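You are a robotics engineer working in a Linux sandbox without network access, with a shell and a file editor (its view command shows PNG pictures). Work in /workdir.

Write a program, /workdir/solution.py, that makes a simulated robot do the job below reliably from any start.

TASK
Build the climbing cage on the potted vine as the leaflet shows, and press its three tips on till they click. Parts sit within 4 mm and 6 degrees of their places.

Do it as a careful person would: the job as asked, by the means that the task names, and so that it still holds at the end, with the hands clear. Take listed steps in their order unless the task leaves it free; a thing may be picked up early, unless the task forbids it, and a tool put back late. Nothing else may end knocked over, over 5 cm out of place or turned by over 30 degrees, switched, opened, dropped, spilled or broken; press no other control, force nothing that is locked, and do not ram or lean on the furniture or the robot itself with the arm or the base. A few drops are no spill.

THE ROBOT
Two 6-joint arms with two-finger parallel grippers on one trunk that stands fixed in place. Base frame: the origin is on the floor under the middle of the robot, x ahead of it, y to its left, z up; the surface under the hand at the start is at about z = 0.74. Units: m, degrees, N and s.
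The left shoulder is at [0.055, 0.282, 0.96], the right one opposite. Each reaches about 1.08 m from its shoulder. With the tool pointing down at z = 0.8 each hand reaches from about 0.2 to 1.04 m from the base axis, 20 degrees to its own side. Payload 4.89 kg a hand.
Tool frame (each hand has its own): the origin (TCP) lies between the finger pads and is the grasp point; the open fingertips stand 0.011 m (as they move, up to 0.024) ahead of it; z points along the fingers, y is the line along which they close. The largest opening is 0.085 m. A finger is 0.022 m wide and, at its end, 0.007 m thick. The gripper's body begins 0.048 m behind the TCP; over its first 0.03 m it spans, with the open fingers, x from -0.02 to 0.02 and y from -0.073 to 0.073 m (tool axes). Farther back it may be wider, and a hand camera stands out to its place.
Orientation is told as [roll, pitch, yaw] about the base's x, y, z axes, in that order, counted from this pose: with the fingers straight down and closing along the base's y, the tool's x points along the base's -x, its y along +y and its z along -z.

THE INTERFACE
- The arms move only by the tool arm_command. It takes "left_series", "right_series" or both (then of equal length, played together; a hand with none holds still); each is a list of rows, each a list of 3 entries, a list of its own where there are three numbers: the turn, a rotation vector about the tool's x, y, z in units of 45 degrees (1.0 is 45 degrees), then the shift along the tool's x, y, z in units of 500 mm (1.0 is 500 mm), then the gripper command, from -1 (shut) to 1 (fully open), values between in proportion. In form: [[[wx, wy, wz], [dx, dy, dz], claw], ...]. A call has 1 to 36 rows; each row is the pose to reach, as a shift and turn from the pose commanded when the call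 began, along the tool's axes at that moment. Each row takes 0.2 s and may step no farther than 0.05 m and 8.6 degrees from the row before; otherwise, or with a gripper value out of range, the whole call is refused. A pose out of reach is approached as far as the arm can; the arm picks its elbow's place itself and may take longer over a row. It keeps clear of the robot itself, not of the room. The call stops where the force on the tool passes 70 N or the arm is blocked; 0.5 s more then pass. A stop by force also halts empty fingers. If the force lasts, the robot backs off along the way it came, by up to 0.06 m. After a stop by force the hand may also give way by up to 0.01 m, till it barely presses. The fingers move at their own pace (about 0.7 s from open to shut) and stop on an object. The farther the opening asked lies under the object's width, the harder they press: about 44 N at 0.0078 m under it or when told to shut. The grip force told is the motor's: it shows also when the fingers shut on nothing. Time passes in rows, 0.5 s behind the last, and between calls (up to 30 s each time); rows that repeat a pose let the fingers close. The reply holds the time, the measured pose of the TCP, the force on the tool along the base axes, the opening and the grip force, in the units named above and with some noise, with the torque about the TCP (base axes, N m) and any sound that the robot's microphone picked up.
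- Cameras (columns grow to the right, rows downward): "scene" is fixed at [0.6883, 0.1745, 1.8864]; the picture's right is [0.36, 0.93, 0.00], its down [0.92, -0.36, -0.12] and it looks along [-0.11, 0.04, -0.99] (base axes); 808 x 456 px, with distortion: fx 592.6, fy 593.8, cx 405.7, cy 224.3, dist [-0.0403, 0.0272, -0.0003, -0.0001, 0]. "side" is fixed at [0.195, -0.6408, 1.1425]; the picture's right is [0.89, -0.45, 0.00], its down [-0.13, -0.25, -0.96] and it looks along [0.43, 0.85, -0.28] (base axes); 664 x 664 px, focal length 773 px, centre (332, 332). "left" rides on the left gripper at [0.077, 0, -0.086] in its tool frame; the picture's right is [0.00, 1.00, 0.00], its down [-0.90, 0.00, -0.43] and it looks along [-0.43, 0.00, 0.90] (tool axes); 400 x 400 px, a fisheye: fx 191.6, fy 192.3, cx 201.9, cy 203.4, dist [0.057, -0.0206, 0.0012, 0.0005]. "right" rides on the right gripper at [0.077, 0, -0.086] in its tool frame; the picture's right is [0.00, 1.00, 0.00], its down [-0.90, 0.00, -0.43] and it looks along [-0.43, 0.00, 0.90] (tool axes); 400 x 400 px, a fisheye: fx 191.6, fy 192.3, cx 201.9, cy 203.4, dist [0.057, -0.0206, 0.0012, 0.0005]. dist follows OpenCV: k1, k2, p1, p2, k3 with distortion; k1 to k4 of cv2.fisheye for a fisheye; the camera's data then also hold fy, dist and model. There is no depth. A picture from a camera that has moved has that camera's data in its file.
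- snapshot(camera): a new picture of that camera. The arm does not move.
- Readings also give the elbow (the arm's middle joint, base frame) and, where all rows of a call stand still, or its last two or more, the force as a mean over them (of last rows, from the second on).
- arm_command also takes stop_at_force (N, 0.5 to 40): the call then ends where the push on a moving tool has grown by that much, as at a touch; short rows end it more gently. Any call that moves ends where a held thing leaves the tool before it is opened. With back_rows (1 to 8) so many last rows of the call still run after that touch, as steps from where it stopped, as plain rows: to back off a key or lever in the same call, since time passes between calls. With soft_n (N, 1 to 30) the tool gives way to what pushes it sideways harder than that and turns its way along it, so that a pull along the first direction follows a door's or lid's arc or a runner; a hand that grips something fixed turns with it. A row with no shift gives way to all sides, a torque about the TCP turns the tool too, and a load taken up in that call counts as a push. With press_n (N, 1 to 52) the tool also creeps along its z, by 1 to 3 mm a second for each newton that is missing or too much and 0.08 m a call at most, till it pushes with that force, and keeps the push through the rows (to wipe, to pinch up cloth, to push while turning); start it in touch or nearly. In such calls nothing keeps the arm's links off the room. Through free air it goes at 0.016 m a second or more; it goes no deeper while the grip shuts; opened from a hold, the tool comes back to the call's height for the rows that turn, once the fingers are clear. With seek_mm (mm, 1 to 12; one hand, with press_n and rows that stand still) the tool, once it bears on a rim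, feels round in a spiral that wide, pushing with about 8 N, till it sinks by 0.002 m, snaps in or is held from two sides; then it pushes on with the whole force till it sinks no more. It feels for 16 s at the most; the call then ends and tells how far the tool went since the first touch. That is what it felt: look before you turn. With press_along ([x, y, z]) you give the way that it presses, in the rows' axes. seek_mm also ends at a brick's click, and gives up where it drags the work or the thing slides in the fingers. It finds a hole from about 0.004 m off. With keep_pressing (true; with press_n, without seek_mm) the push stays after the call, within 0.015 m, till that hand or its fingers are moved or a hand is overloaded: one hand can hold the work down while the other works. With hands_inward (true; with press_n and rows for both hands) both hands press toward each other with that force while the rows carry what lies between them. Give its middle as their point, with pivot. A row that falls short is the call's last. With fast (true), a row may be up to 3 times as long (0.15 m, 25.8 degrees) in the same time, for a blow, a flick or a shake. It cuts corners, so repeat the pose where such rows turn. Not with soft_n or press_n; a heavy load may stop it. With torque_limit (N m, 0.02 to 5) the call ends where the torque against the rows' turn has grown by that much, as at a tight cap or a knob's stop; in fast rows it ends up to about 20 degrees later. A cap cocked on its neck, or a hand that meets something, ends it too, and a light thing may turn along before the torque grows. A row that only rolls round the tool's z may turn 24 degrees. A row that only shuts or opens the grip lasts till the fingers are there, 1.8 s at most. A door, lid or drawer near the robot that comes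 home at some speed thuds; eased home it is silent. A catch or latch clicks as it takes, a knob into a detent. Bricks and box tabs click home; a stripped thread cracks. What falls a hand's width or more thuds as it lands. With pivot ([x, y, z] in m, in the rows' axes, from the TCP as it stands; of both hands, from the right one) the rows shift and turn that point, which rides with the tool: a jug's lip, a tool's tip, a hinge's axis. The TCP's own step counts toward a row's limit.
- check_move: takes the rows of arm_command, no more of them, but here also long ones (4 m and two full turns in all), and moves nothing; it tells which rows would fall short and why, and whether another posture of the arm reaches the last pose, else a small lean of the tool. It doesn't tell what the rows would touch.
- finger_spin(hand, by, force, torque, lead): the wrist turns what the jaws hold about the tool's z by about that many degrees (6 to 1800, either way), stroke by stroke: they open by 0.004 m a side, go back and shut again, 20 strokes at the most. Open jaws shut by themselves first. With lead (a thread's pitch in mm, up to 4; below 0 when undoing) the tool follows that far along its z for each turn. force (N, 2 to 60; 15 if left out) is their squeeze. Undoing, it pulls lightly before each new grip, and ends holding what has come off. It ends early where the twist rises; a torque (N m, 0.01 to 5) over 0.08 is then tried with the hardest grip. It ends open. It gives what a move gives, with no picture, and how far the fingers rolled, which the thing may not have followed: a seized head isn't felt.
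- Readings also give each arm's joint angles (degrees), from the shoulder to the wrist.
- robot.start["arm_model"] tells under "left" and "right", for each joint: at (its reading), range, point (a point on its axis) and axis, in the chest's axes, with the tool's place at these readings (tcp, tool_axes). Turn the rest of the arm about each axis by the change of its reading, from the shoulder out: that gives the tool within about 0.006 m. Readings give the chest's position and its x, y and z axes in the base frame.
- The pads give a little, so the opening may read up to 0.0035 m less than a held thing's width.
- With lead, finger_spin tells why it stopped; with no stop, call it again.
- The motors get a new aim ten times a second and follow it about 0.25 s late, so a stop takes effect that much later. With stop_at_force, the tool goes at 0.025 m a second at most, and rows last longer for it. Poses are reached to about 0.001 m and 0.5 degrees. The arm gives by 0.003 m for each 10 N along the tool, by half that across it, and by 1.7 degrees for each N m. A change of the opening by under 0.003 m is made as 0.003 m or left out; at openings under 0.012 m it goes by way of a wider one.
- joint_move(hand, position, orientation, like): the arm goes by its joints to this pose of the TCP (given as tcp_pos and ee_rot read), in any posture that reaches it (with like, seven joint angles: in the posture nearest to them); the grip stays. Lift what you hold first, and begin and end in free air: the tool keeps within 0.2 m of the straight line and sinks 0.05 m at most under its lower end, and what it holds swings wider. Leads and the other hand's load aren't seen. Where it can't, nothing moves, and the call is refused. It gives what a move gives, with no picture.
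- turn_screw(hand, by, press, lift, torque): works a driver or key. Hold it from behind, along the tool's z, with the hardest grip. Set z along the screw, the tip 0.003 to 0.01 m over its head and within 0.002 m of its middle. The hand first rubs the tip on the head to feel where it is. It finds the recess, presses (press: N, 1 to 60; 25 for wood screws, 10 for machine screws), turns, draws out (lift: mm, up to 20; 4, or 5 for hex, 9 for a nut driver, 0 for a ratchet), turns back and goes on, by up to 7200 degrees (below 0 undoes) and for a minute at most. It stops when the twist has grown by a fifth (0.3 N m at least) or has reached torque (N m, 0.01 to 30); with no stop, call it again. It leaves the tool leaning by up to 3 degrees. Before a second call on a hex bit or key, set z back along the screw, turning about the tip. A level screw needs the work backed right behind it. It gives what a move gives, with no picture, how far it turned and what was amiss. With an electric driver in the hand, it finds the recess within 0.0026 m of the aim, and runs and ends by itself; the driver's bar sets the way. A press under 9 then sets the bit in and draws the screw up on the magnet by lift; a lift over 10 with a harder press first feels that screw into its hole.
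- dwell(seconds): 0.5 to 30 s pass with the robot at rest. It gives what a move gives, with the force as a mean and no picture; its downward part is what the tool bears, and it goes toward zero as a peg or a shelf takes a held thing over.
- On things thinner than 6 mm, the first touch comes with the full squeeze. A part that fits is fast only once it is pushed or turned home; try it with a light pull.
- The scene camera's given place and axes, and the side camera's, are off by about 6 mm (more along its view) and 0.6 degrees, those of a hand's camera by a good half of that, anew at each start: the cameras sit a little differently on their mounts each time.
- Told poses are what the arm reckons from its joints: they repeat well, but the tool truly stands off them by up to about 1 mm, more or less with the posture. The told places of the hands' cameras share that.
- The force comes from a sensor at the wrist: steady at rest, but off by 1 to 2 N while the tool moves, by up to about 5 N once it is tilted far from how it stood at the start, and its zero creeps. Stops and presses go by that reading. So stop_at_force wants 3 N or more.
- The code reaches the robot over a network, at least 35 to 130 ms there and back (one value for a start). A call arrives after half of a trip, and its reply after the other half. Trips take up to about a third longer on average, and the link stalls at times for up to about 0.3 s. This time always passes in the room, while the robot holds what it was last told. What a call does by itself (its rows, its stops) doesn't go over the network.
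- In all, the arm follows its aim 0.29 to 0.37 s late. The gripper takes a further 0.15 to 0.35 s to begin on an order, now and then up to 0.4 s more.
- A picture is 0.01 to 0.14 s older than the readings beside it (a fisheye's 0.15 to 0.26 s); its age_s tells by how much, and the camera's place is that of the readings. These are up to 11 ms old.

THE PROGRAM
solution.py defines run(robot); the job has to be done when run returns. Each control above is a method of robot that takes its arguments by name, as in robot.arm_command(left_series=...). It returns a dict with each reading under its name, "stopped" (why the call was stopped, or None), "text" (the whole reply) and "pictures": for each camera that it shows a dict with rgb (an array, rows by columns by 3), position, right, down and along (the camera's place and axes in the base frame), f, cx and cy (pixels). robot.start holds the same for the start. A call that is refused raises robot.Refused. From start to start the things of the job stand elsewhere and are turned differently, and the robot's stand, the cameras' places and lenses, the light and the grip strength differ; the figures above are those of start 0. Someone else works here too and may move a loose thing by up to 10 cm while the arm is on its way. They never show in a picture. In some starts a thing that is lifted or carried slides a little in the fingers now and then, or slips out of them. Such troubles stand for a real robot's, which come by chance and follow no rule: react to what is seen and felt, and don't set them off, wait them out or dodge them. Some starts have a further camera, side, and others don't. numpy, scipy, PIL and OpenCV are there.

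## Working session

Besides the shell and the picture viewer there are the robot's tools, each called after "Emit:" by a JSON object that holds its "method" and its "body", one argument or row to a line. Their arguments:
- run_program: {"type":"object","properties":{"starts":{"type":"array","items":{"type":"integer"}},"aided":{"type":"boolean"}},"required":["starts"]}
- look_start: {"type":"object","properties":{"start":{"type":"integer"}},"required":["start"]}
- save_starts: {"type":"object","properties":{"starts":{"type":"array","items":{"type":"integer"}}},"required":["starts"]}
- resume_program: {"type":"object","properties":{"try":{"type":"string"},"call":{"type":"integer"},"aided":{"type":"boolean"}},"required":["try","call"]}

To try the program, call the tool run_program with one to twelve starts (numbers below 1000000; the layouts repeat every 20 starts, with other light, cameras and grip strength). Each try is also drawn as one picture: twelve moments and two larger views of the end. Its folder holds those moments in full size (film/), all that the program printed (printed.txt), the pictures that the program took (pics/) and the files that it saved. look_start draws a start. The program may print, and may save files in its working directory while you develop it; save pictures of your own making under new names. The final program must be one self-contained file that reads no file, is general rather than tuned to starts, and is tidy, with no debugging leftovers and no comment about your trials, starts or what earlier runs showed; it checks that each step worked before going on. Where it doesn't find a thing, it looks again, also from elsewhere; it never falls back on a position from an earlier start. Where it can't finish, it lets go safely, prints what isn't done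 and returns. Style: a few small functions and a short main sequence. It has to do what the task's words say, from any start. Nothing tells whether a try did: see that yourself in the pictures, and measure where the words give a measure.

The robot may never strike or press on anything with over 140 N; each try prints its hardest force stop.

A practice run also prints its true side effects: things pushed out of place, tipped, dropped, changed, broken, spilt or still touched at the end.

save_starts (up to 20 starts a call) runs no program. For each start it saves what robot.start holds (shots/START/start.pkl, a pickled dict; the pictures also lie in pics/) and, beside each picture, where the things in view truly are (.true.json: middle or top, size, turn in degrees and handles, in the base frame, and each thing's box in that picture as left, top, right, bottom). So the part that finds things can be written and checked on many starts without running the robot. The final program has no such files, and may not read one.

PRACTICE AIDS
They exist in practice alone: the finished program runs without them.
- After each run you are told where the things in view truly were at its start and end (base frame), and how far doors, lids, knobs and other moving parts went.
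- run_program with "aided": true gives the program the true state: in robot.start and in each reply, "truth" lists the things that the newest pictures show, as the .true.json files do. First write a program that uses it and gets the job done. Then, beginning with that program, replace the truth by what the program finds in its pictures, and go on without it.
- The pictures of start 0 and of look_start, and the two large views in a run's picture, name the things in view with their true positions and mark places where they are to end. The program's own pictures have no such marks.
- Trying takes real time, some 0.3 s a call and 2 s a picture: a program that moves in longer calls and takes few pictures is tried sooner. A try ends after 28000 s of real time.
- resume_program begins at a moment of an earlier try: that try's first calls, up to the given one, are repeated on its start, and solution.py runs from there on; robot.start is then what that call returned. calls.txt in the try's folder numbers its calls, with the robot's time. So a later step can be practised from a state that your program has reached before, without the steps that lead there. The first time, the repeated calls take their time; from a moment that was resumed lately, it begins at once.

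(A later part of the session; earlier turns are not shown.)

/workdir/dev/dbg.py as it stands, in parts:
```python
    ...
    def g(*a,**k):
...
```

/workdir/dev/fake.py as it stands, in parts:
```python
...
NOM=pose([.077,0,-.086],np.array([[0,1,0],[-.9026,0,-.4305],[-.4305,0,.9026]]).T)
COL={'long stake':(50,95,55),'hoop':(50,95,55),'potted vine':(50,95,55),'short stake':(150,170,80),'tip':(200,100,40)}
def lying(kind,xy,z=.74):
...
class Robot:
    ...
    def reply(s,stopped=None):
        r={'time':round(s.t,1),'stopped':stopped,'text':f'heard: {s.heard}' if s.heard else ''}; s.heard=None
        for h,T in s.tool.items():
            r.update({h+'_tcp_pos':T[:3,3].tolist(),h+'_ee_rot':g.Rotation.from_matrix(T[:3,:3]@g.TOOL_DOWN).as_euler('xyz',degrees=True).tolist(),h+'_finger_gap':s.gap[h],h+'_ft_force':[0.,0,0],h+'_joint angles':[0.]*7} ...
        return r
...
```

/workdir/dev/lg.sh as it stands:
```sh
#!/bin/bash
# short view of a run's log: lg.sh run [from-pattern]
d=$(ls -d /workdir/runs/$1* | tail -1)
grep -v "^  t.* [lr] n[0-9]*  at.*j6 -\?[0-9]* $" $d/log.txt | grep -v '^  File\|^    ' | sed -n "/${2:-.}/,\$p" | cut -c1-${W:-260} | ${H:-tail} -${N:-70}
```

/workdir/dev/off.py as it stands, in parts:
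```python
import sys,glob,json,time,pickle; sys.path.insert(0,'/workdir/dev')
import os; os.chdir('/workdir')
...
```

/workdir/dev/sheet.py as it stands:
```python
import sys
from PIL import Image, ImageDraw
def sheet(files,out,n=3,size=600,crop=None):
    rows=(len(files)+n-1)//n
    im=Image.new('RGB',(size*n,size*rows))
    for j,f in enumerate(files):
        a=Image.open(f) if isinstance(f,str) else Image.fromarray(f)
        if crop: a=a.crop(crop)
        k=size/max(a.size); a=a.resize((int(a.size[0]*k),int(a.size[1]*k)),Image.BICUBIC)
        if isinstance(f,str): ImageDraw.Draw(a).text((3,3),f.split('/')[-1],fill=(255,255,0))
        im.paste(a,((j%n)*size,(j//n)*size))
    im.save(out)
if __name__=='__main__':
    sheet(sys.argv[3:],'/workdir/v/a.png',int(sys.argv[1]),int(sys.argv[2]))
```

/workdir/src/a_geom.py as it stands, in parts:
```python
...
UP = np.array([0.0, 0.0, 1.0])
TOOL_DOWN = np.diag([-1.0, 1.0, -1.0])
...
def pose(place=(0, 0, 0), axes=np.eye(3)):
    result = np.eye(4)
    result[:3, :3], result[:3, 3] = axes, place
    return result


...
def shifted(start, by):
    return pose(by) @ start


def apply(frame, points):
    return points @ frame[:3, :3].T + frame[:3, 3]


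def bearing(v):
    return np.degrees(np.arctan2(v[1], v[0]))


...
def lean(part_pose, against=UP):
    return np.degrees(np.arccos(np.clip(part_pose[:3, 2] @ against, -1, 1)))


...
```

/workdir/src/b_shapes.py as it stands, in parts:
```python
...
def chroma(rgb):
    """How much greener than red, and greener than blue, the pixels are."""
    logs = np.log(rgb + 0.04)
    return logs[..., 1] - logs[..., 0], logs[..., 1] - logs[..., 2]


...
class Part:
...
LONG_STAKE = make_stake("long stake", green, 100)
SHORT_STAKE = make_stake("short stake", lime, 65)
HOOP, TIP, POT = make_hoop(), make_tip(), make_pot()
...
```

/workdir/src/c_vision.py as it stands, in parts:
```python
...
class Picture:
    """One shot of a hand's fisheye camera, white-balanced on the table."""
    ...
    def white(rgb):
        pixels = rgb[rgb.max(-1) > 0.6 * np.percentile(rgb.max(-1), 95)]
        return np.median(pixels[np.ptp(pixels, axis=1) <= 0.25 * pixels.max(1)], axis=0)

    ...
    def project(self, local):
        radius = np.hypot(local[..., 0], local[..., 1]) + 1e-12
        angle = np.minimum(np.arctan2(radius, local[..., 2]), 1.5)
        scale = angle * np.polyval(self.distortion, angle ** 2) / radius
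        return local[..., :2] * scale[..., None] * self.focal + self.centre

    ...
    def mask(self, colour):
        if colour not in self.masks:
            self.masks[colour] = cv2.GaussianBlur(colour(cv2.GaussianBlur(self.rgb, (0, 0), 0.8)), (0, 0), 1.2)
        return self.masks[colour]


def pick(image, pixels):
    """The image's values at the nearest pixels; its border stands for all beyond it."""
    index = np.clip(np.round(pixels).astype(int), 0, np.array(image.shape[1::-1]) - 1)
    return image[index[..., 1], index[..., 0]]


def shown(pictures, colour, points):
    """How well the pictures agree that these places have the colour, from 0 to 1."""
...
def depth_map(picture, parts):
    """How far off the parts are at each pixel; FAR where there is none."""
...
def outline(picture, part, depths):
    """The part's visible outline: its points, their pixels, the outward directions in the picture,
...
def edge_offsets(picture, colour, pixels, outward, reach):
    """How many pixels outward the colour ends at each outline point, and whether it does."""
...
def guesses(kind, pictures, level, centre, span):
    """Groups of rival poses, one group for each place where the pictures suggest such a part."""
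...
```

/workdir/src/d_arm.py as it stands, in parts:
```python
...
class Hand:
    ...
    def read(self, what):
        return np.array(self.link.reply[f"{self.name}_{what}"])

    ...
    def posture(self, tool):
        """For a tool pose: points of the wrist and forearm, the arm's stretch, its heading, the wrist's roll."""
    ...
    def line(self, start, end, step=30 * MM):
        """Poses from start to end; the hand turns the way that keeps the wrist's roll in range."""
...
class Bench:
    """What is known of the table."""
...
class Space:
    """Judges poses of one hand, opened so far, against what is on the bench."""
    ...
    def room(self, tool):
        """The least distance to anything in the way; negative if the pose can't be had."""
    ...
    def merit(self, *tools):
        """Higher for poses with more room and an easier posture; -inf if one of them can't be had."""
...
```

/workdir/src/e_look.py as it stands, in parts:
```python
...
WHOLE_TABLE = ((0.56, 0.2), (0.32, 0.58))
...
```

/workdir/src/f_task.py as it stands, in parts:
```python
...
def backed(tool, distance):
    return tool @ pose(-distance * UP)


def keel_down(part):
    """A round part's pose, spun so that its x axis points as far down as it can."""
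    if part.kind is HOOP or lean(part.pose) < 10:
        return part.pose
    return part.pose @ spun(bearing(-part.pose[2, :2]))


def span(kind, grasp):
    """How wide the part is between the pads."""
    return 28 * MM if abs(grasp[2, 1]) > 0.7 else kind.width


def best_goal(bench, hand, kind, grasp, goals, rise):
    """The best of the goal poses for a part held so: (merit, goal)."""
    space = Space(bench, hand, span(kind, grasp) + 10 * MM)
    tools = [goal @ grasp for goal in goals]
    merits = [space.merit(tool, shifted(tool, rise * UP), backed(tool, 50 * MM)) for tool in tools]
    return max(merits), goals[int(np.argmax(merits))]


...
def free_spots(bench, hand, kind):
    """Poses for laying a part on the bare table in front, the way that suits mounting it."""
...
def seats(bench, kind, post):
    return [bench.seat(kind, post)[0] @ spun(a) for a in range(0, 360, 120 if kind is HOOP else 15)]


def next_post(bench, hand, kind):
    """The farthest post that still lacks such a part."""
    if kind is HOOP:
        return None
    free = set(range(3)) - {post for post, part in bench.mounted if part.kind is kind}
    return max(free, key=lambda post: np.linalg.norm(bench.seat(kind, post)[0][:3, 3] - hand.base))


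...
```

```bash
cd /workdir; cat > dev/rv.py <<'EOF'
import sys,glob,json,time,pickle,os; sys.path.insert(0,'/workdir/dev'); os.chdir('/workdir')
for f in sorted(glob.glob('/workdir/src/[a-z]_*.py')): exec(compile(open(f).read(),f,'exec'))
from sheet import sheet
np.set_printoptions(precision=2,suppress=True,linewidth=170)
KINDS={k.name:k for k in (LONG_STAKE,SHORT_STAKE,HOOP,TIP,POT)}
class RH: pass
def rundir(r): return sorted(glob.glob(f'runs/{r}'.replace('_','_start') if '_' in r else f'runs/{r}*'))[-1]
def raw(r,n): return pickle.load(open(f'{rundir(r)}/p{n:03d}.pkl','rb'))
def npics(r): return len(glob.glob(f'{rundir(r)}/p[0-9]*.pkl'))
def rp(r,n,mounts=None):
    d=raw(r,n); hs={}
    for k,(tool,gap,load) in d['hands'].items(): h=hs[k]=RH(); h.name,h.tool,h.gap,h.load,h.mount=k,tool,gap,load,d['mount']
    hs['left'].other,hs['right'].other=hs['right'],hs['left']; h=hs[d['name']]
    if mounts and d['name'] in mounts: h.mount=mounts[d['name']]
    p=Picture(h,d['data']); p.raw=d['data']['rgb']; p.t=d['t']; p.truth=d['truth']; p.no=n
    p.tools={**p.tools,**{k:v.tool for k,v in hs.items()}}; return p
def mounts(r):
    m={}
    for f in fits(r): m.update(f['mounts'])
    return m
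def fits(r): return pickle.load(open(f'{rundir(r)}/fits.pkl','rb'))
def mk(t): return Part(KINDS[t[0]],np.array(t[1]),t[2])
def draw(p,parts,z=3,crop=True,others=()):
    im=cv2.resize((255*(p.raw/255.)**.7).astype(np.uint8),None,fx=z,fy=z,interpolation=cv2.INTER_CUBIC); al=[]
    m=cv2.resize(p.open_view,None,fx=z,fy=z,interpolation=cv2.INTER_NEAREST); im[m==0,2]=np.maximum(im[m==0,2],90)
    ev=[*parts,*others]; depths={c:depth_map(p,[q for q in ev if q.kind.colour is c]) for c in {q.kind.colour for q in ev}}
    for part in parts:
        pts,px,out,_=outline(p,part,depths)
        if not len(px): continue
        off,ok=edge_offsets(p,part.kind.colour,px,out,2)
        for uv,o,k in zip(px,off,ok):
            a=(uv+.5)*z; al.append(a); cv2.circle(im,(int(a[0]),int(a[1])),1 if z>2 else 0,(255,255,255) if k and abs(o)<1 else (255,0,255),-1)
    if not crop or not al: return im
    al=np.array(al); c=(al.min(0)+al.max(0))/2; h=(np.ptp(al,axis=0).max()/2+10*z)
    return cv2.getRectSubPix(im,(int(2*h),int(2*h)),tuple(c))
def show(args,crop=True,size=500,ncol=3):
    ims=[]
    for no in args:
        if '_' in no or (len(no)==3 and no[0]=='0'): r=no; continue
        if no.startswith('p'): ims.append(draw(rp(r,int(no[1:])),[],crop=False)); continue
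        f=fits(r)[int(no)]
        for n in f['pics']: ims.append(draw(rp(r,n,f['mounts']),[mk(t) for t in f['parts']],crop=crop,others=[mk(t) for t in f['others']]))
    sheet(ims,'v/a.png',min(ncol,len(ims)),size)
if __name__=='__main__':
    a=sys.argv[1:]; show([x for x in a if x!='-f'],'-f' not in a,int(os.environ.get('S',500)),int(os.environ.get('N',3)))
EOF
sed -i 's#^d=.*#d=$(ls -d /workdir/runs/$(echo $1 | sed "s/_/_start/")$([[ $1 == *_* ]] || echo "*") | tail -1)#' dev/lg.sh
for s in 1 2 5 9 11; do grep "find#.*long" runs/009_start$s/log.txt | head -2 | cut -c1-220; done; grep -h "^ mount" runs/009*/log.txt | tr '\n' ' '
python3 dev/rv.py -f 009_9 p12 p15 009_11 p12 009_1 p15 009_2 p16 009_5 p16
```

```text
 find#4 long stake [11, 12, 13]  [636.5 -74.7 763. ] lean 1.9/7 m0.55/245;  [640.3 -12.2 760.4] lean 1.8/-74 m0.51/219;  [ 746.7 -287.1  758. ] lean 52.3/-43 m0.34/92
 find#7 long stake [11, 12, 13, 14, 15, 16, 17, 18]  [ 648.1 -132.3  750. ] lean 0.1/111 m0.81/978
 find#4 long stake [12, 13, 14]  [697.9 -71.  748.7] lean 0.2/136 m0.86/338;  [707.3  57.7 755.8] lean 7.0/-144 m0.89/297;  [698.9  -9.2 752.2] lean 1.0/-171 m0.79/293
 find#7 long stake [12, 13, 14, 15, 16, 17, 18, 19]  [697.1 -68.3 748.7] lean 0.1/170 m0.83/981
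 find#4 long stake [11, 12, 13]  [648.3  43.  751.4] lean 2.8/-110 m0.83/290;  [644.1 -84.1 753.4] lean 0.3/-15 m0.78/317;  [645.7 -22.5 754. ] lean 1.0/-129 m0.76/321
 find#7 long stake [11, 12, 13, 14, 15, 16, 17, 18]  [648.5 -82.1 749. ] lean 0.1/-173 m0.81/972
 find#4 long stake [12, 13, 14]  [638.1 -23.8 759.8] lean 2.2/-1 m0.52/233;  [650.6  50.  759.8] lean 8.0/-115 m0.52/196
 find#7 long stake [12, 13, 14, 15, 16, 17, 18, 19] 
 find#4 long stake [11, 12, 13]  [649.8  41.1 750.8] lean 1.4/-138 m0.74/316;  [650.  -84.7 745.2] lean 0.2/64 m0.74/266;  [647.6 -22.5 749. ] lean 1.0/28 m0.67/280
 find#7 long stake [11, 12, 13, 14, 15, 16, 17, 18] 
 mount [-1.8  2.8 -7.9] [-0.5  0.1  0.2]  mount [0.9 1.4 4. ] [0.  0.2 0.2]  mount [-2.3  0.2 -4.9] [-0.2  0.1  0.1]  mount [-1.8 -3.8  0.3] [-0.3  0.5 -0. ]  mount [-0.6 -1.3  3.1] [-0.4  0.2  0.1]  mount [2.  1.5 1.1] [ 0.1  0.6 -0.1]  mount [-3.3  0.1 -1.4] [-0.5  0.3  0.2]  mount [-1.1 -0.3  3.1] [0.  0.4 0.2]  mount [ 1.8  3.6 -6.7] [-0.4  0.1  0.4]  mount [0.6 1.1 2.2] [ 0.2  0.5 -0.1]  mount [-1.1  1.1 -1. ] [-0.4 -0.  -0.1]  mount [-4.2 -2.7 -1.4] [-0.1  0.1  0.1]  mount [ 0.  -0.7  2.3] [-0.5  0.1  0.4]  mount [ 2.6  2.  -2.4] [-0.1  0.4  0.1]  mount [-0.3  0.   5.5] [-0.5  0.   0.1]  mount [-0.1  0.6  2.3] [-0.2  0.3 -0.4]  mount [0.1 0.9 5.1] [-0.3 -0.2  0.4]  mount [-0.9 -0.5 -1.3] [-0.3  0.1  0.3]  mount [2.9 1.1 0.6] [0.1 0.2 0.4]  mount [ 2.8 -0.5 -2.1] [-0.   0.1  0.2]  mount [4.4 1.3 0.6] [-0.2 -0.1  0.1]  mount [-2.1  2.1  5.7] [-0.3  0.2  0. ]  mount [-1.8 -0.7 -3.8] [-0.6 -0.   0.3]  mount [2.8 0.6 4.4] [ 0.  -0.  -0.2] 
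```

View /workdir/v/a.png

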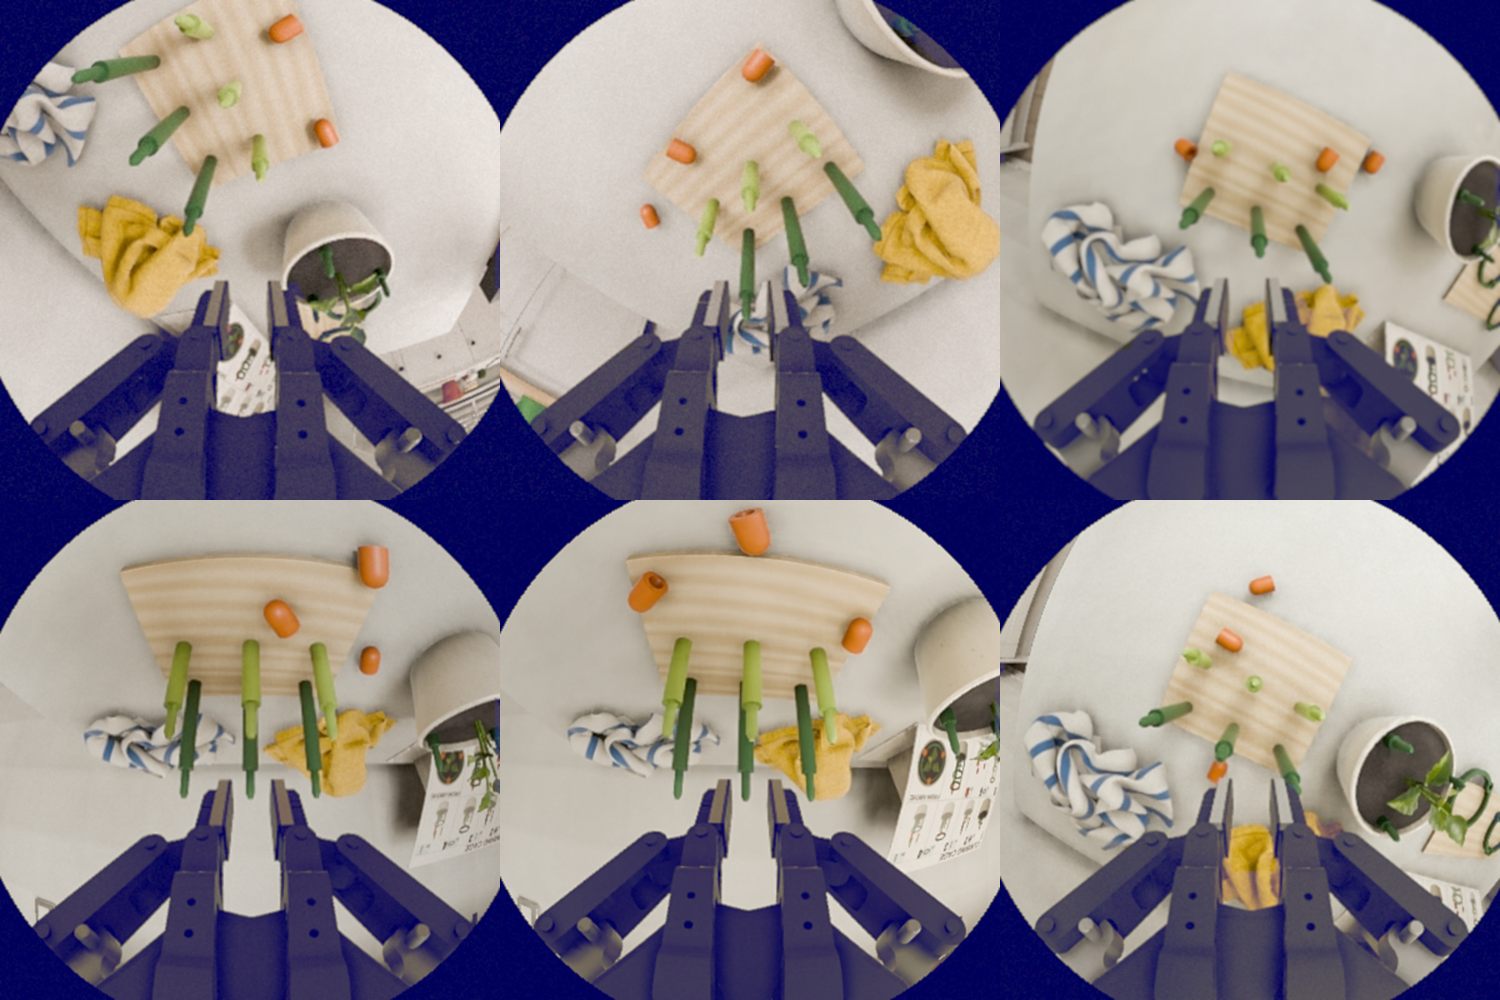

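```bash
cd /workdir; cat > /tmp/a.py <<'EOF'
import sys; sys.path.insert(0,'/workdir/dev')
from rv import *
for r,n0,y0 in (('009_9',12,-.02),('009_11',11,-.02)):
    m=mounts(r); ps=[rp(r,n,m) for n in range(n0,n0+8)]
    for y in (-.062,0,.062):
        c=LONG_STAKE.core+[.648,y0+y,.749]
        print(r,y,shown(ps,green,c)[::2],[round(float(shown([p],green,c).mean()),2) for p in ps])
    print([(np.round(g[0][:3,3],3),len(g)) for _,g in zip(range(8),guesses(LONG_STAKE,ps,.753,*WHOLE_TABLE))])
p=ps[4]; print(p.white(p.raw.astype(np.float32)))
sheet([(255*q.mask(green)).astype(np.uint8) for q in ps[2:5]],'v/a.png',3,400)
EOF
python3 /tmp/a.py
```

```text
009_9 -0.062 [0.33 0.43 0.57 0.73 0.81 0.87 0.99 1.   1.   0.97] [0.85, 0.6, 0.95, 0.93, 0.85, 0.64, 0.97, 0.49]
009_9 0 [0.16 0.22 0.38 0.47 0.56 0.69 0.92 0.98 0.99 0.87] [0.72, 0.48, 0.8, 0.89, 0.44, 0.53, 0.85, 0.44]
009_9 0.062 [0.2  0.26 0.52 0.64 0.74 0.81 0.89 0.97 0.92 0.84] [0.71, 0.56, 0.67, 0.93, 0.94, 0.29, 0.73, 0.57]
[]
009_11 -0.062 [0.26 0.49 0.63 0.73 0.8  0.86 0.98 1.   1.   0.96] [0.76, 0.63, 0.94, 0.99, 0.86, 0.68, 0.91, 0.44]
009_11 0 [0.18 0.3  0.41 0.53 0.62 0.75 0.97 1.   0.98 0.91] [0.73, 0.53, 0.9, 0.96, 0.46, 0.5, 0.79, 0.59]
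009_11 0.062 [0.23 0.36 0.6  0.75 0.83 0.9  0.95 0.98 0.94 0.85] [0.74, 0.66, 0.79, 0.97, 0.92, 0.27, 0.73, 0.77]
[]
[172. 166. 152.]
```

```bash
cd /workdir; N=8 W=300 dev/lg.sh 009_4 "== pick_up" | head -0; grep -n "" runs/009_start4/log.txt | sed -n '/#11[5-9]/,$p' | grep -v "File\|:    " | cut -c1-250 | head -20; echo; for s in 6 7 8 12; do echo "--- $s"; grep -A7 -B4 "== press_home" runs/009_start$s/log.txt | cut -c1-200 | grep -v "^ fit"; done
```

```text
79:  t213.3 #115 r n8 {'stop_at_force': 6} at [643.1 -70.  834.7] err [-0.1  0.3  0.1] F[-0.2 -1.2  1.1] gap 27.2 j6 0 
80:  t214.9 #116 r n1  at [643.1 -70.  834.7] err [0. 0. 0.] F[-0.3 -1.1  1.2] gap 15.4 j6 0 
81:  t217.0 #117 r n7  at [643.1 -70.  859.9] err [0.  0.  0.2] F[-0.1 -0.9  0.6] gap 15.4 j6 0 
82:  t218.4 #118 r n3  at [643.6 -70.  884.7] err [ 0.5  0.  -0.2] F[-0.4 -0.6  0.9] gap 15.4 j6 0 
83:== mount #118 right
84:  t225.6 #120 r n27  at [456.6 228.3 970.8] err [ 0.3 -0.1  0.8] F[-1.   0.1  0.5] gap 15.4 j6 124 
85:!! TROUBLE mount arm_command was refused: row 1 steps farther than a row can; nothing moved
86:== recover #121
87:== lay_down #121 right
88:  ** heard thud call 123
89:  t235.7 #123 r n34  at [ 424.3 -300.7  942.3] err [ -0.    0.1 158.9] F[2.  1.5 1.5] gap 0.0 j6 -15 |stopped in row 7 (right hand): the held thing left the tool; the commanded pose is now the measured one
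90:!! TROUBLE lay_down the right hand did not get there: stopped in row 7 (right hand): the held thing left the tool; the commanded pose is now the measured one
91:Traceback (most recent call last):
99:Refused: row 1 steps farther than a row can; nothing moved
100:
101:The above exception was the direct cause of the following exception:
102:
103:Traceback (most recent call last):
134:<run_path>.Trouble: arm_command was refused: row 1 steps farther than a row can; nothing moved
135:

--- 6
  t692.0 #370 r n5  at [ 494.9  118.7 1068.9] err [-0.  -0.2 -0.1] F[ 2.1  0.7 -1.8] gap 20.8 j6 24 
  t695.1 #374 r n2  at [ 494.7  119.  1064.9] err [-0.3  0.5 -0.1] F[ 2.6  0.5 -1.6] gap 20.8 j6 25 
  t698.4 #375 r n18 {'stop_at_force': 5} at [ 495.4  118.7 1054. ] err [ 0.4  0.2 10. ] F[ 2.3  0.7 -2.2] gap 20.8 j6 25 |stopped in row 14 (right hand): the force on the tool changed by as much as wa
== press_home #375 right
  ** heard snap call 376
  t701.1 #376 r n10 {'press_n': 18} at [ 494.7  118.8 1043. ] err [ -0.7   0.1 -11. ] F[ 2.4  0.9 15.4] gap 20.8 j6 25 
== let_go #376 right
  t702.9 #377 r n1  at [ 494.6  118.7 1043.2] err [-0.1 -0.1  0.2] F[ 2.5  0.8 -2.2] gap 31.2 j6 25 
  t705.0 #378 r n7  at [ 462.8  109.7 1070.2] err [ 1.3  0.1 -9.4] F[ 2.2  0.3 -2.2] gap 31.2 j6 27 
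!! TROUBLE let_go the right hand did not get there: None
== recover #378
--- 7
  t638.8 #353 r n1  at [ 518.7  246.1 1069.1] err [-0.5 -0.2 -0.1] F[ 0.7 -2.  -2.2] gap 20.7 j6 1 
  t641.8 #357 r n2  at [ 519.1  246.1 1065.2] err [ 0.1 -0.3 -0. ] F[ 0.7 -2.  -2.2] gap 20.7 j6 1 
  t645.0 #358 r n18 {'stop_at_force': 5} at [ 518.6  246.4 1055.1] err [-0.4  0.  10.9] F[ 0.9 -1.6 -0.6] gap 20.7 j6 1 |stopped in row 13 (right hand): the force on the tool changed by as much as was
== press_home #358 right
  ** heard snap call 359
  t647.7 #359 r n10 {'press_n': 18} at [ 518.7  246.6 1046.2] err [ 0.1  0.2 -8.9] F[ 0.9 -2.5 17.1] gap 20.7 j6 1 
== let_go #359 right
  t649.5 #360 r n1  at [ 518.5  246.2 1046.3] err [-0.2 -0.4  0.1] F[ 0.6 -2.1 -2.1] gap 30.8 j6 1 
  t651.6 #361 r n7  at [ 496.2  224.2 1072.1] err [  0.9   1.2 -11.9] F[ 0.9 -1.8 -2.6] gap 30.8 j6 1 
!! TROUBLE let_go the right hand did not get there: None
== recover #361
--- 8
  t691.0 #375 r n5  at [ 543.8  250.4 1069.3] err [ 1.   0.3 -0.5] F[-0.8 -0.1 -3.5] gap 20.7 j6 -14 
  t694.0 #379 r n2  at [ 542.4  250.5 1066.7] err [-1.1 -0.6  0.4] F[-0.4 -0.3 -3.4] gap 20.7 j6 -14 
  t697.3 #380 r n18 {'stop_at_force': 5} at [ 543.1  251.1 1054.8] err [-0.4 -0.   9.5] F[-0.5  0.3 -3.1] gap 20.7 j6 -14 |stopped in row 13 (right hand): the force on the tool changed by as much as w
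== press_home #380 right
  ** heard snap call 381
  t700.0 #381 r n10 {'press_n': 18} at [ 542.8  250.9 1047.1] err [-0.3 -0.2 -7.7] F[-0.1 -0.5 18.3] gap 20.7 j6 -14 
== let_go #381 right
  t701.9 #382 r n1  at [ 542.8  250.9 1047.3] err [0.  0.  0.2] F[-0.6  0.1 -3.5] gap 30.8 j6 -14 
  t704.0 #383 r n7  at [ 527.6  222.  1071.5] err [  1.7   0.4 -12.7] F[ 0.3  0.  -3.5] gap 30.8 j6 -15 
!! TROUBLE let_go the right hand did not get there: None
== recover #383
--- 12
  t630.1 #352 r n1  at [ 535.8  255.6 1062.3] err [-0.4 -0.2 -0. ] F[-3.2 -1.9 -1.6] gap 20.4 j6 1 
  t633.4 #356 r n3  at [ 537.2  255.7 1058.4] err [0.7 0.1 0.3] F[-3.7 -1.1 -1. ] gap 20.4 j6 1 
  t636.4 #357 r n18 {'stop_at_force': 5} at [ 536.4  255.6 1048.5] err [-0.1  0.  11.4] F[-3.2 -1.6  0.5] gap 20.4 j6 1 |stopped in row 12 (right hand): the force on the tool changed by as much as was
== press_home #357 right
  ** heard snap call 358
  t639.1 #358 r n10 {'press_n': 18} at [ 535.7  255.6 1039.5] err [-0.7  0.  -9. ] F[-2.4  0.1 16.8] gap 20.4 j6 1 
== let_go #358 right
  t640.8 #359 r n1  at [ 535.8  255.5 1039.6] err [ 0.1 -0.1  0.1] F[-3.7 -1.7 -1.7] gap 30.3 j6 1 
  t642.9 #360 r n7  at [ 504.6  224.3 1050. ] err [  1.1   0.9 -10.3] F[-2.9 -2.  -1.5] gap 30.3 j6 1 
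!! TROUBLE let_go the right hand did not get there: None
== recover #360
```

```bash
cd /workdir; cat >> dev/rv.py <<'EOF'
def state(r,call):
    st=pickle.load(open(f'{rundir(r)}/s{call:04d}.pkl','rb')); rob=RH(); rob.start=dict(st['start']); b=Bench(rob)
    for h in b.hands: put(h,h.rest)
    b.pot=mk(st['pot']); b.board=np.array(st['board']); b.loose=[mk(t) for t in st['loose']]; b.mounted=[(p,mk(t)) for p,t in st['mounted']]
    for h,(m,o,l) in zip(b.hands,st['hands']):
        h.mount=np.array(m); h.load=l and mk(l)
        if l: h.load.holder=h
    return b
def put(h,T,gap=.02):
    h.link.reply.update({h.name+'_tcp_pos':T[:3,3].tolist(),h.name+'_ee_rot':Rotation.from_matrix(T[:3,:3]@TOOL_DOWN).as_euler('xyz',degrees=True).tolist(),h.name+'_finger_gap':gap})
EOF
python3 - <<'EOF'
s=open('/workdir/dev/rv.py').read()
a=s.index("if __name__"); b=s.index("def state(")
open('/workdir/dev/rv.py','w').write(s[:a]+s[b:]+s[a:b])
EOF
cat > /tmp/a.py <<'EOF'
import sys; sys.path.insert(0,'/workdir/dev')
from rv import *
b=state('009_4',118); h=b.hands[1]; post=next_post(b,h,LONG_STAKE); sp=Space(b,h,.025); g=np.linalg.inv(h.load.pose)
for s in seats(b,LONG_STAKE,post)[::2]:
    t=s@g; print(round(bearing(t[:3,2])),[round(sp.room(x)*1e3) for x in (t,shifted(t,.07*UP),backed(t,.05))],np.round(h.posture(t)[1:],2),end=' | ')
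print()
EOF
python3 /tmp/a.py; for s in 3 7 10 12; do grep -B3 "TROUBLE fetch there is no room" runs/009_start$s/log.txt | grep find | cut -c1-200; done
```

```text
11 [6, 56, 39] [  0.59  54.68 -39.8 ] | 41 [6, 56, 29] [ 0.55 49.48 -7.61] | 71 [6, 55, 26] [ 0.55 43.58 23.95] | 101 [9, 52, 22] [ 0.58 39.43 57.79] | 131 [4, 61, 26] [ 0.64 38.24 93.01] | 161 [4, 57, 26] [  0.71  39.71 124.87] | -169 [5, -1000, -1000] [  0.78  42.95 151.4 ] | -139 [-1000, -1000, -1000] [  0.81  47.09 174.47] | -109 [-1000, -1000, -1000] [   0.81   51.34 -163.06] | -79 [9, -1000, -1000] [   0.78   54.99 -138.33] | -49 [10, 61, 54] [   0.72   57.27 -108.8 ] | -19 [6, 58, 47] [  0.65  57.37 -74.53] | 
 find#59 tip [101, 102]  [665.2 -38.1 759.4] lean 87.1/166 m1.00/182;  [703.2 -84.7 752.1] lean 91.3/-5 m0.98/177;  [777.   -1.8 761. ] lean 134.7/25 m0.97/114
 find#68 tip [109, 110]  [665.2 -38.1 759.2] lean 87.5/166 m0.99/184;  [703.4 -84.9 751.1] lean 89.6/-5 m0.99/173;  [775.6  -2.  762.1] lean 132.9/17 m0.95/104
 find#63 tip [110, 111]  [553.9   9.7 749. ] lean 88.0/88 m0.92/157
 find#79 tip [130, 131]  [572.7  88.2 749.3] lean 89.7/171 m0.90/127
```

```bash
cd /workdir; N=14 H=head dev/lg.sh 009_10 "== fetch.*tip" | cut -c1-200; cat > /tmp/a.py <<'EOF'
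import sys; sys.path.insert(0,'/workdir/dev')
from rv import *
for r,c in (('009_3',354),('009_10',409),('009_7',387)):
    b=state(r,c); h=b.hands[1]
    for part in b.loose:
        print(r,part.middle*1e3,round(lean(part.pose)),round(bearing(part.pose[:3,2])))
        for nm,gs,goals in (('good',TIP.grasps,seats(b,TIP,next_post(b,h,TIP))),('rough',TIP.rough_grasps,free_spots(b,h,TIP))):
            o=[]
            for cost,g in gs:
                sp=Space(b,h,span(TIP,g)+.012,[part]); t=keel_down(part)@g; m=sp.merit(t,backed(t,.05),shifted(t,.04*UP))
                if m>-np.inf: o.append((round(m-cost,1),round(best_goal(b,h,TIP,g,goals,.07)[0],1)))
            print('   ',nm,len(goals),[tuple(map(float,x)) for x in sorted(o)[::-1][:6]])
EOF
python3 /tmp/a.py
```

```text
== fetch #354 tip
== inspect #354 right tip [ 461.7 -110.9  758.1] lean 107.2/61 m1.00/124
 find#59 tip [103, 104]  [ 458.6 -110.4  749.8] lean 90.2/54 m1.00/176;  [563.4 -94.  756.1] lean 84.1/120 m1.00/146;  [515.9 -22.7 758.5] lean 90.8/-57 m0.98/136
== pick_up #361 right tip [ 458.6 -110.4  749.8] lean 90.2/54 m1.00/124
 fit#60 [105] tip [ 458.7 -110.1  750. ] lean 90.0/54 m1.00/83 moved [0.1 0.3 0.1] 0.3deg
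  t675.7 #366 r n8 {'stop_at_force': 6} at [466.9 -98.7 768.8] err [0.1 0.3 0. ] F[-0.2 -0.2  0.4] gap 40.2 j6 59 
== lay_down #369 right
  t689.2 #371 r n27 {'stop_at_force': 4} at [ 400.5 -300.2  769.2] err [ 0.5 -0.6  0.2] F[-0.3  0.   0.8] gap 29.3 j6 27 
== let_go #371 right
== inspect #373 right tip [ 393.4 -312.7  750.3] lean 90.3/60 m1.00/124
 find#61 tip [106, 107]  [ 393.5 -312.8  749.6] lean 88.8/61 m1.00/143
== pick_up #379 right tip [ 393.5 -312.8  749.6] lean 88.8/61 m1.00/124
 fit#62 [108] tip [ 393.3 -313.1  749.7] lean 88.6/61 m1.00/85 moved [-0.2 -0.3  0.1] 0.2deg
  t710.7 #384 r n8 {'stop_at_force': 6} at [ 398.2 -304.7  769.8] err [-0.  -0.3 -0. ] F[ 0.2 -0.3  0.4] gap 32.4 j6 -65 
009_3 [651.4  -33.23 757.31] 84 166
    good 24 [(1.1, 4.8), (-1.9, 5.8)]
    rough 12 [(-0.3, 11.3), (-1.3, 11.0), (-2.3, 11.3), (-3.0, 13.9), (-3.1, 11.0), (-3.4, 10.7)]
009_3 [717.1  -86.05 751.76] 91 -5
    good 24 []
    rough 12 []
009_3 [787.8    2.08 747.42] 130 10
    good 24 []
    rough 12 []
009_10 [555.53 -81.84 758.97] 92 114
    good 24 []
    rough 12 [(7.8, 11.6), (7.7, 13.7), (-4.5, 13.0)]
009_10 [524.52 -37.54 765.43] 153 -43
    good 24 []
    rough 12 [(10.7, -inf), (9.5, -inf), (8.8, -inf), (8.7, 13.3), (8.4, 13.7), (8.0, -inf)]
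009_10 [ 399.88 -299.56  750.19] 90 0
    good 24 []
    rough 12 [(11.9, 13.7), (9.9, 13.7), (1.8, 13.0), (1.7, 13.8)]
009_7 [705.25  53.85 750.93] 31 -33
    good 24 [(12.4, 6.9), (12.1, 6.9)]
    rough 12 []
009_7 [554.42  23.72 749.43] 88 88
    good 24 []
    rough 12 []
009_7 [824.65 299.54 767.39] 43 144
    good 24 []
    rough 12 []
```

```bash
cd /workdir; cat > dev/moves.py <<'EOF'
import sys; sys.path.insert(0,'/workdir/dev')
from rv import *
for r in sys.argv[1:]:
    last={}
    for n in range(npics(r)):
        d=raw(r,n)
        for t in d['truth'] or []:
            if t['name'] in ('potted vine','stake board','hoop board','cage leaflet'):
                c=np.array(t['centre']); o=last.get(t['name'])
                if o is not None and np.linalg.norm(c-o[0])>.003: print(r,t['name'],'pic',o[1],'->',n,'t',o[2],d['t'],o[0],c,d['name'],d['hands'][d['name']][0][:3,3])
                last[t['name']]=(c,n,d['t'])
EOF
python3 dev/moves.py 009_{1,2,3,4,5,6,7,8,9,10,11,12}; python3 - <<'EOF'
import sys; sys.path.insert(0,'/workdir/dev')
from rv import *
print(raw('009_8',20)['truth'][:1])
for r,c in (('009_3',354),('009_10',409),('009_7',387)): b=state(r,c).board; print(b[:3,3]*1e3,bearing(b[:3,0]))
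EOF
grep -h "find#.*potted" runs/009_start{8,10}/log.txt | cut -c1-120
```

```text
009_8 potted vine pic 3 -> 4 t 22.3 31.6 [0.58 0.23 0.82] [0.5  0.26 0.82] left [0.58 0.37 0.95]
009_10 potted vine pic 19 -> 20 t 108.9 119.8 [0.61 0.12 0.82] [0.53 0.12 0.82] right [0.6  0.12 0.96]
[{'name': 'potted vine', 'centre': [0.496, 0.255, 0.825], 'size': [0.146, 0.146, 0.17], 'yaw': 160.0, 'tilt': 0, 'foot_top_z': [0.74, 0.91]}]
[690.04  30.23 749.04] -16.974929924397447
[ 594.82 -123.97  753.47] -41.178087594558235
[655.   -66.53 748.56] 2.467543484260533
 find#0 potted vine [0, 1, 2, 3]  [570.4 225.  747.9] lean 0.0/171 m0.50/260
 find#9 potted vine [19, 20]  [496.7 253.5 741. ] lean 0.0/118 m0.74/291
 find#0 potted vine [0, 1, 2, 3]  [608.6 120.9 736.7] lean 0.0/-170 m0.54/245
 find#9 potted vine [20, 21, 22]  [530.5 117.5 738.9] lean 0.0/-173 m0.64/369
```

```bash
cd /workdir; python3 - <<'EOF'
import re,numpy as np
for s,pot,tm in ((8,(579,227,825),32),(10,(608,122,825),121)):
    out=[]
    for l in open(f'runs/009_start{s}/log.txt'):
        m=re.match(r'  t([\d.]+) #\d+ (\w) n\d+ .*?at \[([^\]]*)\]',l)
        if m and float(m[1])<tm:
            p=np.array(m[3].split(),float); out.append(f"{float(m[1]):.0f}{m[2]}:{np.linalg.norm(p-pot):.0f}/{np.linalg.norm((p-pot)[:2]):.0f}")
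    print(s,' '.join(out))
EOF
cat > dev/chroma.py <<'EOF'
import sys; sys.path.insert(0,'/workdir/dev')
from rv import *
import matplotlib; matplotlib.use('Agg'); import matplotlib.pyplot as plt
fig,ax=plt.subplots(3,4,figsize=(16,11))
for a,s in zip(ax.ravel(),range(1,13)):
    r=f'009_{s}'; m=mounts(r); ns=[n for n in range(4,20) if n<npics(r)]
    for n in ns:
        p=rp(r,n,m)
        if p.hand.name!='right': continue
        rgb=cv2.GaussianBlur(p.rgb,(0,0),.8); u,v=chroma(rgb); k=(p.open_view>0); ix=np.random.rand(*k.shape)<.02
        a.scatter(u[k&ix],v[k&ix],s=1,c='0.6')
        for t in p.truth:
            if t['name'] in('long stake','short stake'):
                L=t['name']=='long stake'; z=np.linspace(.755,.845 if L else .81,12); pts=np.c_[np.tile(t['centre'][:2],(12,1)),z]; px=p.project(apply(np.linalg.inv(p.frame),pts)); ok=pick(p.open_view,px)>0
                a.scatter(pick(u,px)[ok],pick(v,px)[ok],s=5,c=z[ok] if L else 'y',**(dict(cmap='cool',vmin=.755,vmax=.845) if L else {}))
    vv=np.array([-.3,1.2]); a.plot(.1+.2*vv,vv,'k',lw=.5); a.set_xlim(-.6,.7); a.set_ylim(-.4,1.2); a.set_title(r); a.grid()
plt.tight_layout(); plt.savefig('v/a.png',dpi=90)
EOF
python3 dev/chroma.py
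```

```text
8 3l:421/335 5r:638/585 7l:280/114 11l:264/68 15l:421/335 18r:351/242 21r:274/100 28r:638/585 30l:187/139
10 3l:508/440 6r:559/497 8l:338/222 11l:273/98 15l:508/440 18r:298/153 21r:267/80 29r:559/497 32l:193/147 36l:306/278 40l:383/363 48l:366/363 52l:377/375 56l:405/404 61l:342/340 66l:393/390 73l:509/440 76r:202/159 80r:296/268 84r:398/378 90r:272/259 95r:261/249 99r:257/233 103r:292/282 108r:246/230 119r:138/9Traceback (most recent call last):
  File "/workdir/dev/chroma.py", line 3, in <module>
    import matplotlib; matplotlib.use('Agg'); import matplotlib.pyplot as plt
    ^^^^^^^^^^^^^^^^^
ModuleNotFoundError: No module named 'matplotlib'
```

```bash
cd /workdir; cat > dev/chroma.py <<'EOF'
import sys; sys.path.insert(0,'/workdir/dev')
from rv import *
ims=[]
for s in range(1,13):
    im=np.full((400,400,3),255,np.uint8); xy=lambda u,v:(int((u+.5)*330),int((1.2-v)*250))
    def sc(u,v,cs,r):
        for a,b,c in zip(u,v,cs): cv2.circle(im,xy(a,b),r,tuple(int(x) for x in c),-1)
    r=f'009_{s}'; m=mounts(r)
    for n in range(4,20):
        if n>=npics(r): break
        p=rp(r,n,m)
        if p.hand.name!='right': continue
        rgb=cv2.GaussianBlur(p.rgb,(0,0),.8); u,v=chroma(rgb); k=(p.open_view>0)&(np.random.rand(400,400)<.02)
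        sc(u[k],v[k],np.clip(rgb[k]*170,0,200),0)
        for t in p.truth:
            if t['name'] in('long stake','short stake'):
                L=t['name']=='long stake'; z=np.linspace(.755,.845 if L else .81,12); pts=np.c_[np.tile(t['centre'][:2],(12,1)),z]; px=p.project(apply(np.linalg.inv(p.frame),pts)); ok=pick(p.open_view,px)>0
                f=(z[ok]-.755)/.09; sc(pick(u,px)[ok],pick(v,px)[ok],np.c_[255*(1-f),0*f,255*f] if L else [(0,200,0)]*12,1)
    cv2.line(im,xy(.1-.06,-.3),xy(.1+.24,1.2),(0,0,0)); cv2.line(im,xy(0,-1),xy(0,2),(200,200,200)); cv2.line(im,xy(-1,0),xy(1,0),(200,200,200)); ims.append(im)
sheet(ims,'v/a.png',4,400)
EOF
python3 dev/chroma.py
```

```text
(no output)
```

View /workdir/v/a.png

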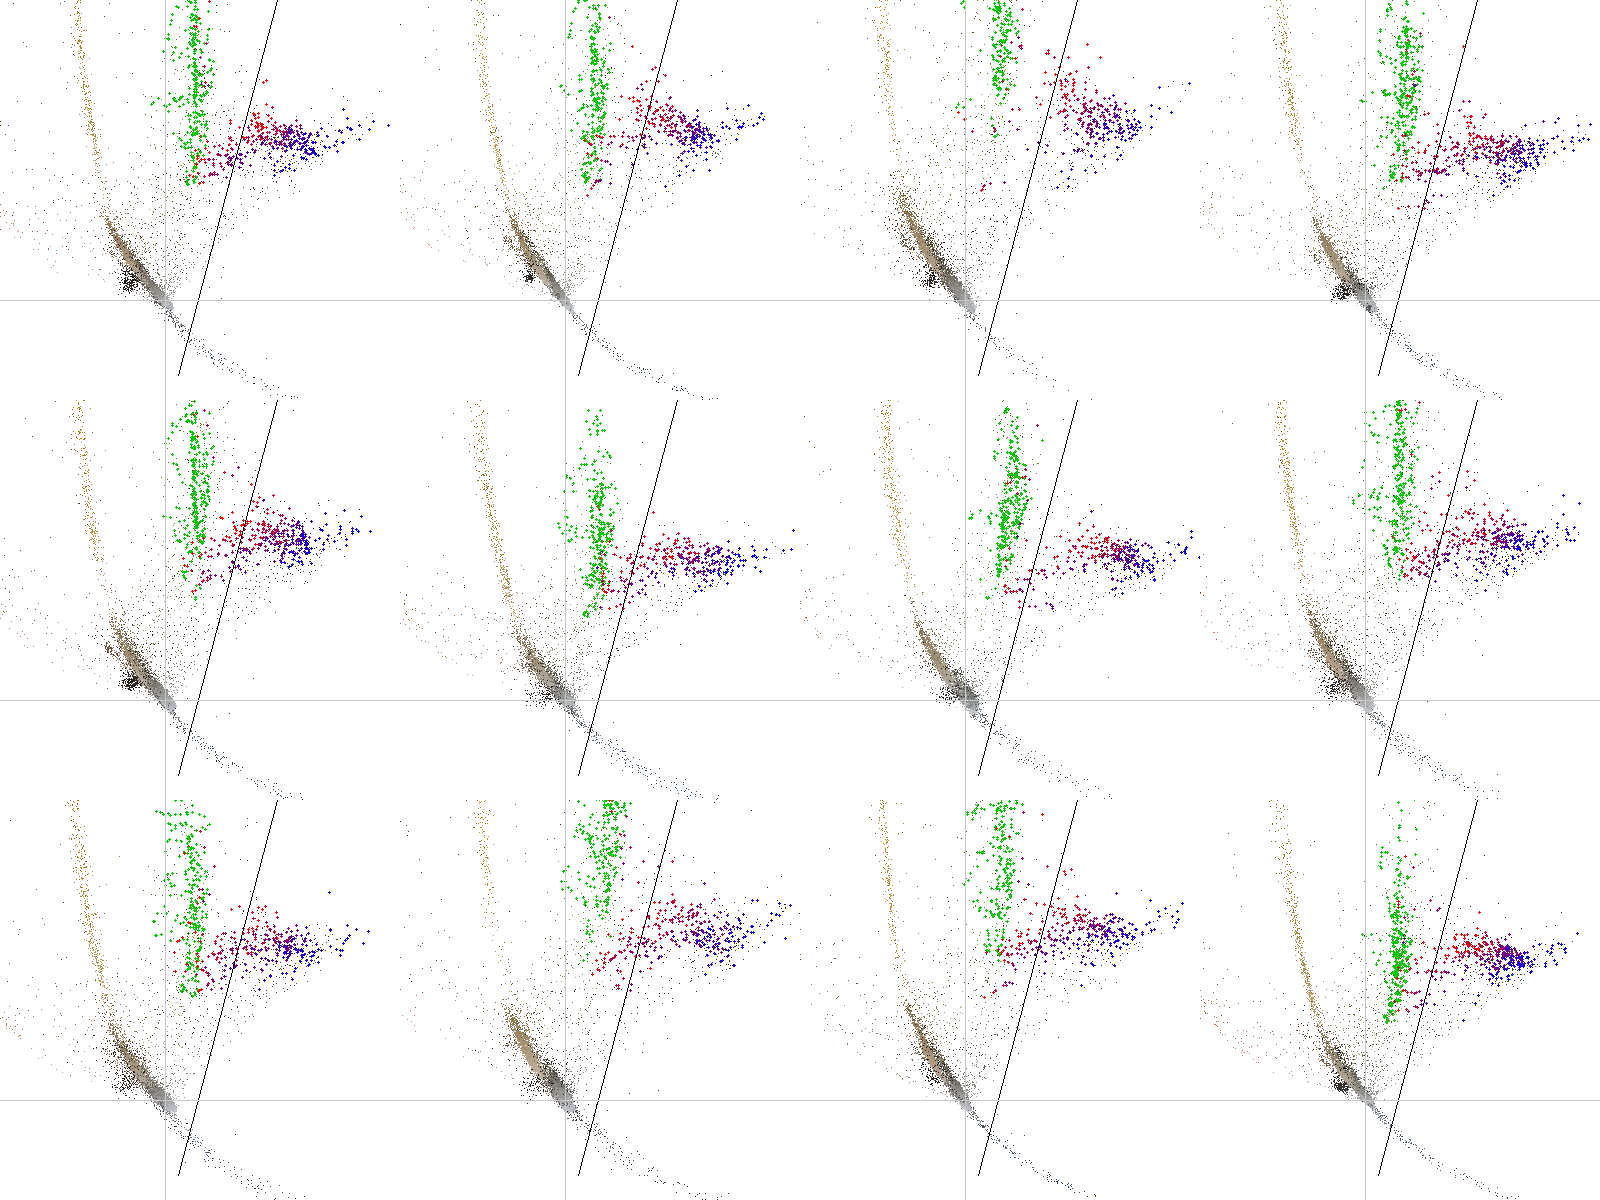

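```bash
cd /workdir; python3 - <<'EOF'
import re,glob,numpy as np
for s in (1,2,3,4,5,6,7,8,10,12):
    out=[]
    for l in open(f'runs/009_start{s}/log.txt'):
        if l.startswith('== mount'): out.append('|')
        m=re.search(r'\| (\w+)[ a-z]*\* .* m([\d.]+)/\d+ moved \[([^\]]*)\] ([\d.]+)deg',l)
        if m: out.append(f"{m[1][0]}{np.linalg.norm(np.array(m[3].split(),float)):.1f}/{float(m[4]):.0f}"+('?' if float(m[2])<.6 else ''))
    print(s,' '.join(out))
EOF
for s in 3 6 8; do grep "stop_at_force': 5" runs/009_start$s/log.txt | sed 's/.*err//' | cut -c1-42 | tr '\n' ';'; echo; done; N=12 dev/lg.sh 009_6 | cut -c1-250 | head -8
```

```text
1 | l0.8/0 l0.2/0
2 | l0.6/0 l0.6/0
3 | l0.5/0 l0.6/0 | l1.0/0 l0.4/0 | l2.1/0 l1.6/1 | h5.0/1 h0.5/0 | s0.9/0 s0.6/0 | s1.3/1 s0.1/0 | s0.5/1 s0.4/0 | h0.7/0 h0.4/0
4 | l1.1/0 l0.0/0 |
5 | l1.0/0 l0.6/0
6 | l0.8/1 l0.8/1 | l0.9/1 l0.5/0 | l0.3/0 l0.5/0 | h0.8/0 h0.5/0 | s0.4/1 s0.1/0 | s0.7/1 s0.4/0 | s0.6/1 s0.6/1 | h0.8/0 h0.4/0 | t1.5/2 t0.8/1 | t1.4/2 t0.2/0 t0.1/0 t3.7/0 t4.6/0
7 | l1.3/0 l0.4/0 | l0.5/0 l0.5/0 | l0.6/0 l0.2/0 | h1.1/0 h0.4/0 | s0.6/0 s0.2/0 | s0.7/1 s0.2/0 | s0.8/0 s0.4/1 | h2.0/0 h0.6/0 | t1.0/1 t0.9/4 t0.4/0 | t0.5/1 t0.9/2 t0.2/2 t0.9/3 t4.0/1
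8 | l0.7/1 l0.3/0 | l0.6/0 l0.3/0 | l0.8/1 l0.4/1 | h0.4/1 h0.2/0 | s1.0/1 s0.2/1 | s1.9/1 s0.6/0 | s1.2/1 s0.7/0 | h0.8/1 h0.5/0 | t1.0/3 t0.6/0 | t1.3/3 t0.3/1 t0.2/0 t0.4/1 t2.0/0
10 | l0.4/0 l0.3/0 | l0.8/0 l0.2/0 | l0.9/0 l1.0/0 | h1.3/0 h0.2/0 | s0.9/0 s0.6/0 | s0.8/1 s0.1/0 | s1.2/0 s0.3/0 | h1.1/1 h0.2/0
12 | l1.4/0 l1.0/0 | l1.0/0 l0.6/0 | l0.9/1 l1.1/1 | h1.5/0 h0.4/0 | s0.5/0 s0.3/0 | s1.0/0 s0.7/0 | s1.0/1 s0.5/0 | h1.3/0 h0.4/0 | t1.4/10 t2.2/4 t1.0/4 t0.5/0 | t1.3/1 t0.5/1 t0.1/1 t0.4/1 t2.8/1
 [-0.3 -0.5  3.5] F[-0.5 -0.2  0.4] gap 15; [ 0.1 -0.5  2.9] F[0.1 0.1 1.4] gap 15.3 ; [-0.3 -0.3  3. ] F[ 0.3 -0.9  0.2] gap 15; [0.5 0.1 2.3] F[-0.3  0.4  4.3] gap 8.4 j; [-0.1 -0.3  2.1] F[-0.6 -0.6  2.8] gap 15; [-0.   0.2  1.8] F[-0.7 -1.5  2.8] gap 15; [-0.1 -0.   2. ] F[-0.5 -1.6  3.6] gap 15; [-0.1 -0.3  2.3] F[0.5 0.  0.2] gap 8.4 j;
 [-0.2 -0.6  3. ] F[ 2.  -1.9  0.6] gap 15; [0.6 0.1 2.8] F[-0.3 -2.5  2.7] gap 15.7 ; [0.  0.2 3.4] F[ 1.9  0.6 -0.8] gap 15.2 ; [ 0.7 -0.1  2.7] F[ 0.5 -0.5  0.3] gap 8.; [-0.6  0.1  2.2] F[ 1.8 -1.7  4.2] gap 15; [-0.  -0.2  2. ] F[ 1.8 -0.8  3.1] gap 15; [-0.3 -0.1  2.2] F[ 2.2 -1.   2.4] gap 15; [ 0.1 -0.2  2.2] F[ 0.2 -0.2  0.7] gap 8.; [ 0.4  0.2 10. ] F[ 2.3  0.7 -2.2] gap 20;
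 [-0.2  0.   3.7] F[-0.1 -1.1 -2. ] gap 15; [0.3 0.2 2.8] F[-1.1  0.4  0.4] gap 15.2 ; [-0.   0.2  3.1] F[-0.4  0.1 -1.1] gap 15; [1.  0.6 2.2] F[0.4 0.5 0. ] gap 8.5 j6 -; [-0.3  0.4  2.1] F[-0.4 -0.3  1.2] gap 15; [0.3 0.2 2.6] F[-0.4 -0.8  0.6] gap 15.6 ; [0.3 0.1 3.5] F[ 0.1 -0.2 -2.2] gap 15.2 ; [-0.1  0.1  2.4] F[-0.1  0.1  0.6] gap 8.; [-0.4 -0.   9.5] F[-0.5  0.3 -3.1] gap 20;
== lay_down #453 right
  ** heard thud call 454
  t835.8 #454 r n25  at [ 461.6  -34.6 1043.1] err [ 57.6 265.3 245.9] F[ 0.8 -0.3 -0.6] gap 0.0 j6 19 |stopped in row 7 (right hand): the held thing left the tool; the commanded pose is now the measured one
!! TROUBLE lay_down the right hand did not get there: stopped in row 7 (right hand): the held thing left the tool; the commanded pose is now the measured one
Traceback (most recent call last):
<run_path>.Trouble: the tip won't line up

During handling of the above exception, another exception occurred:
```

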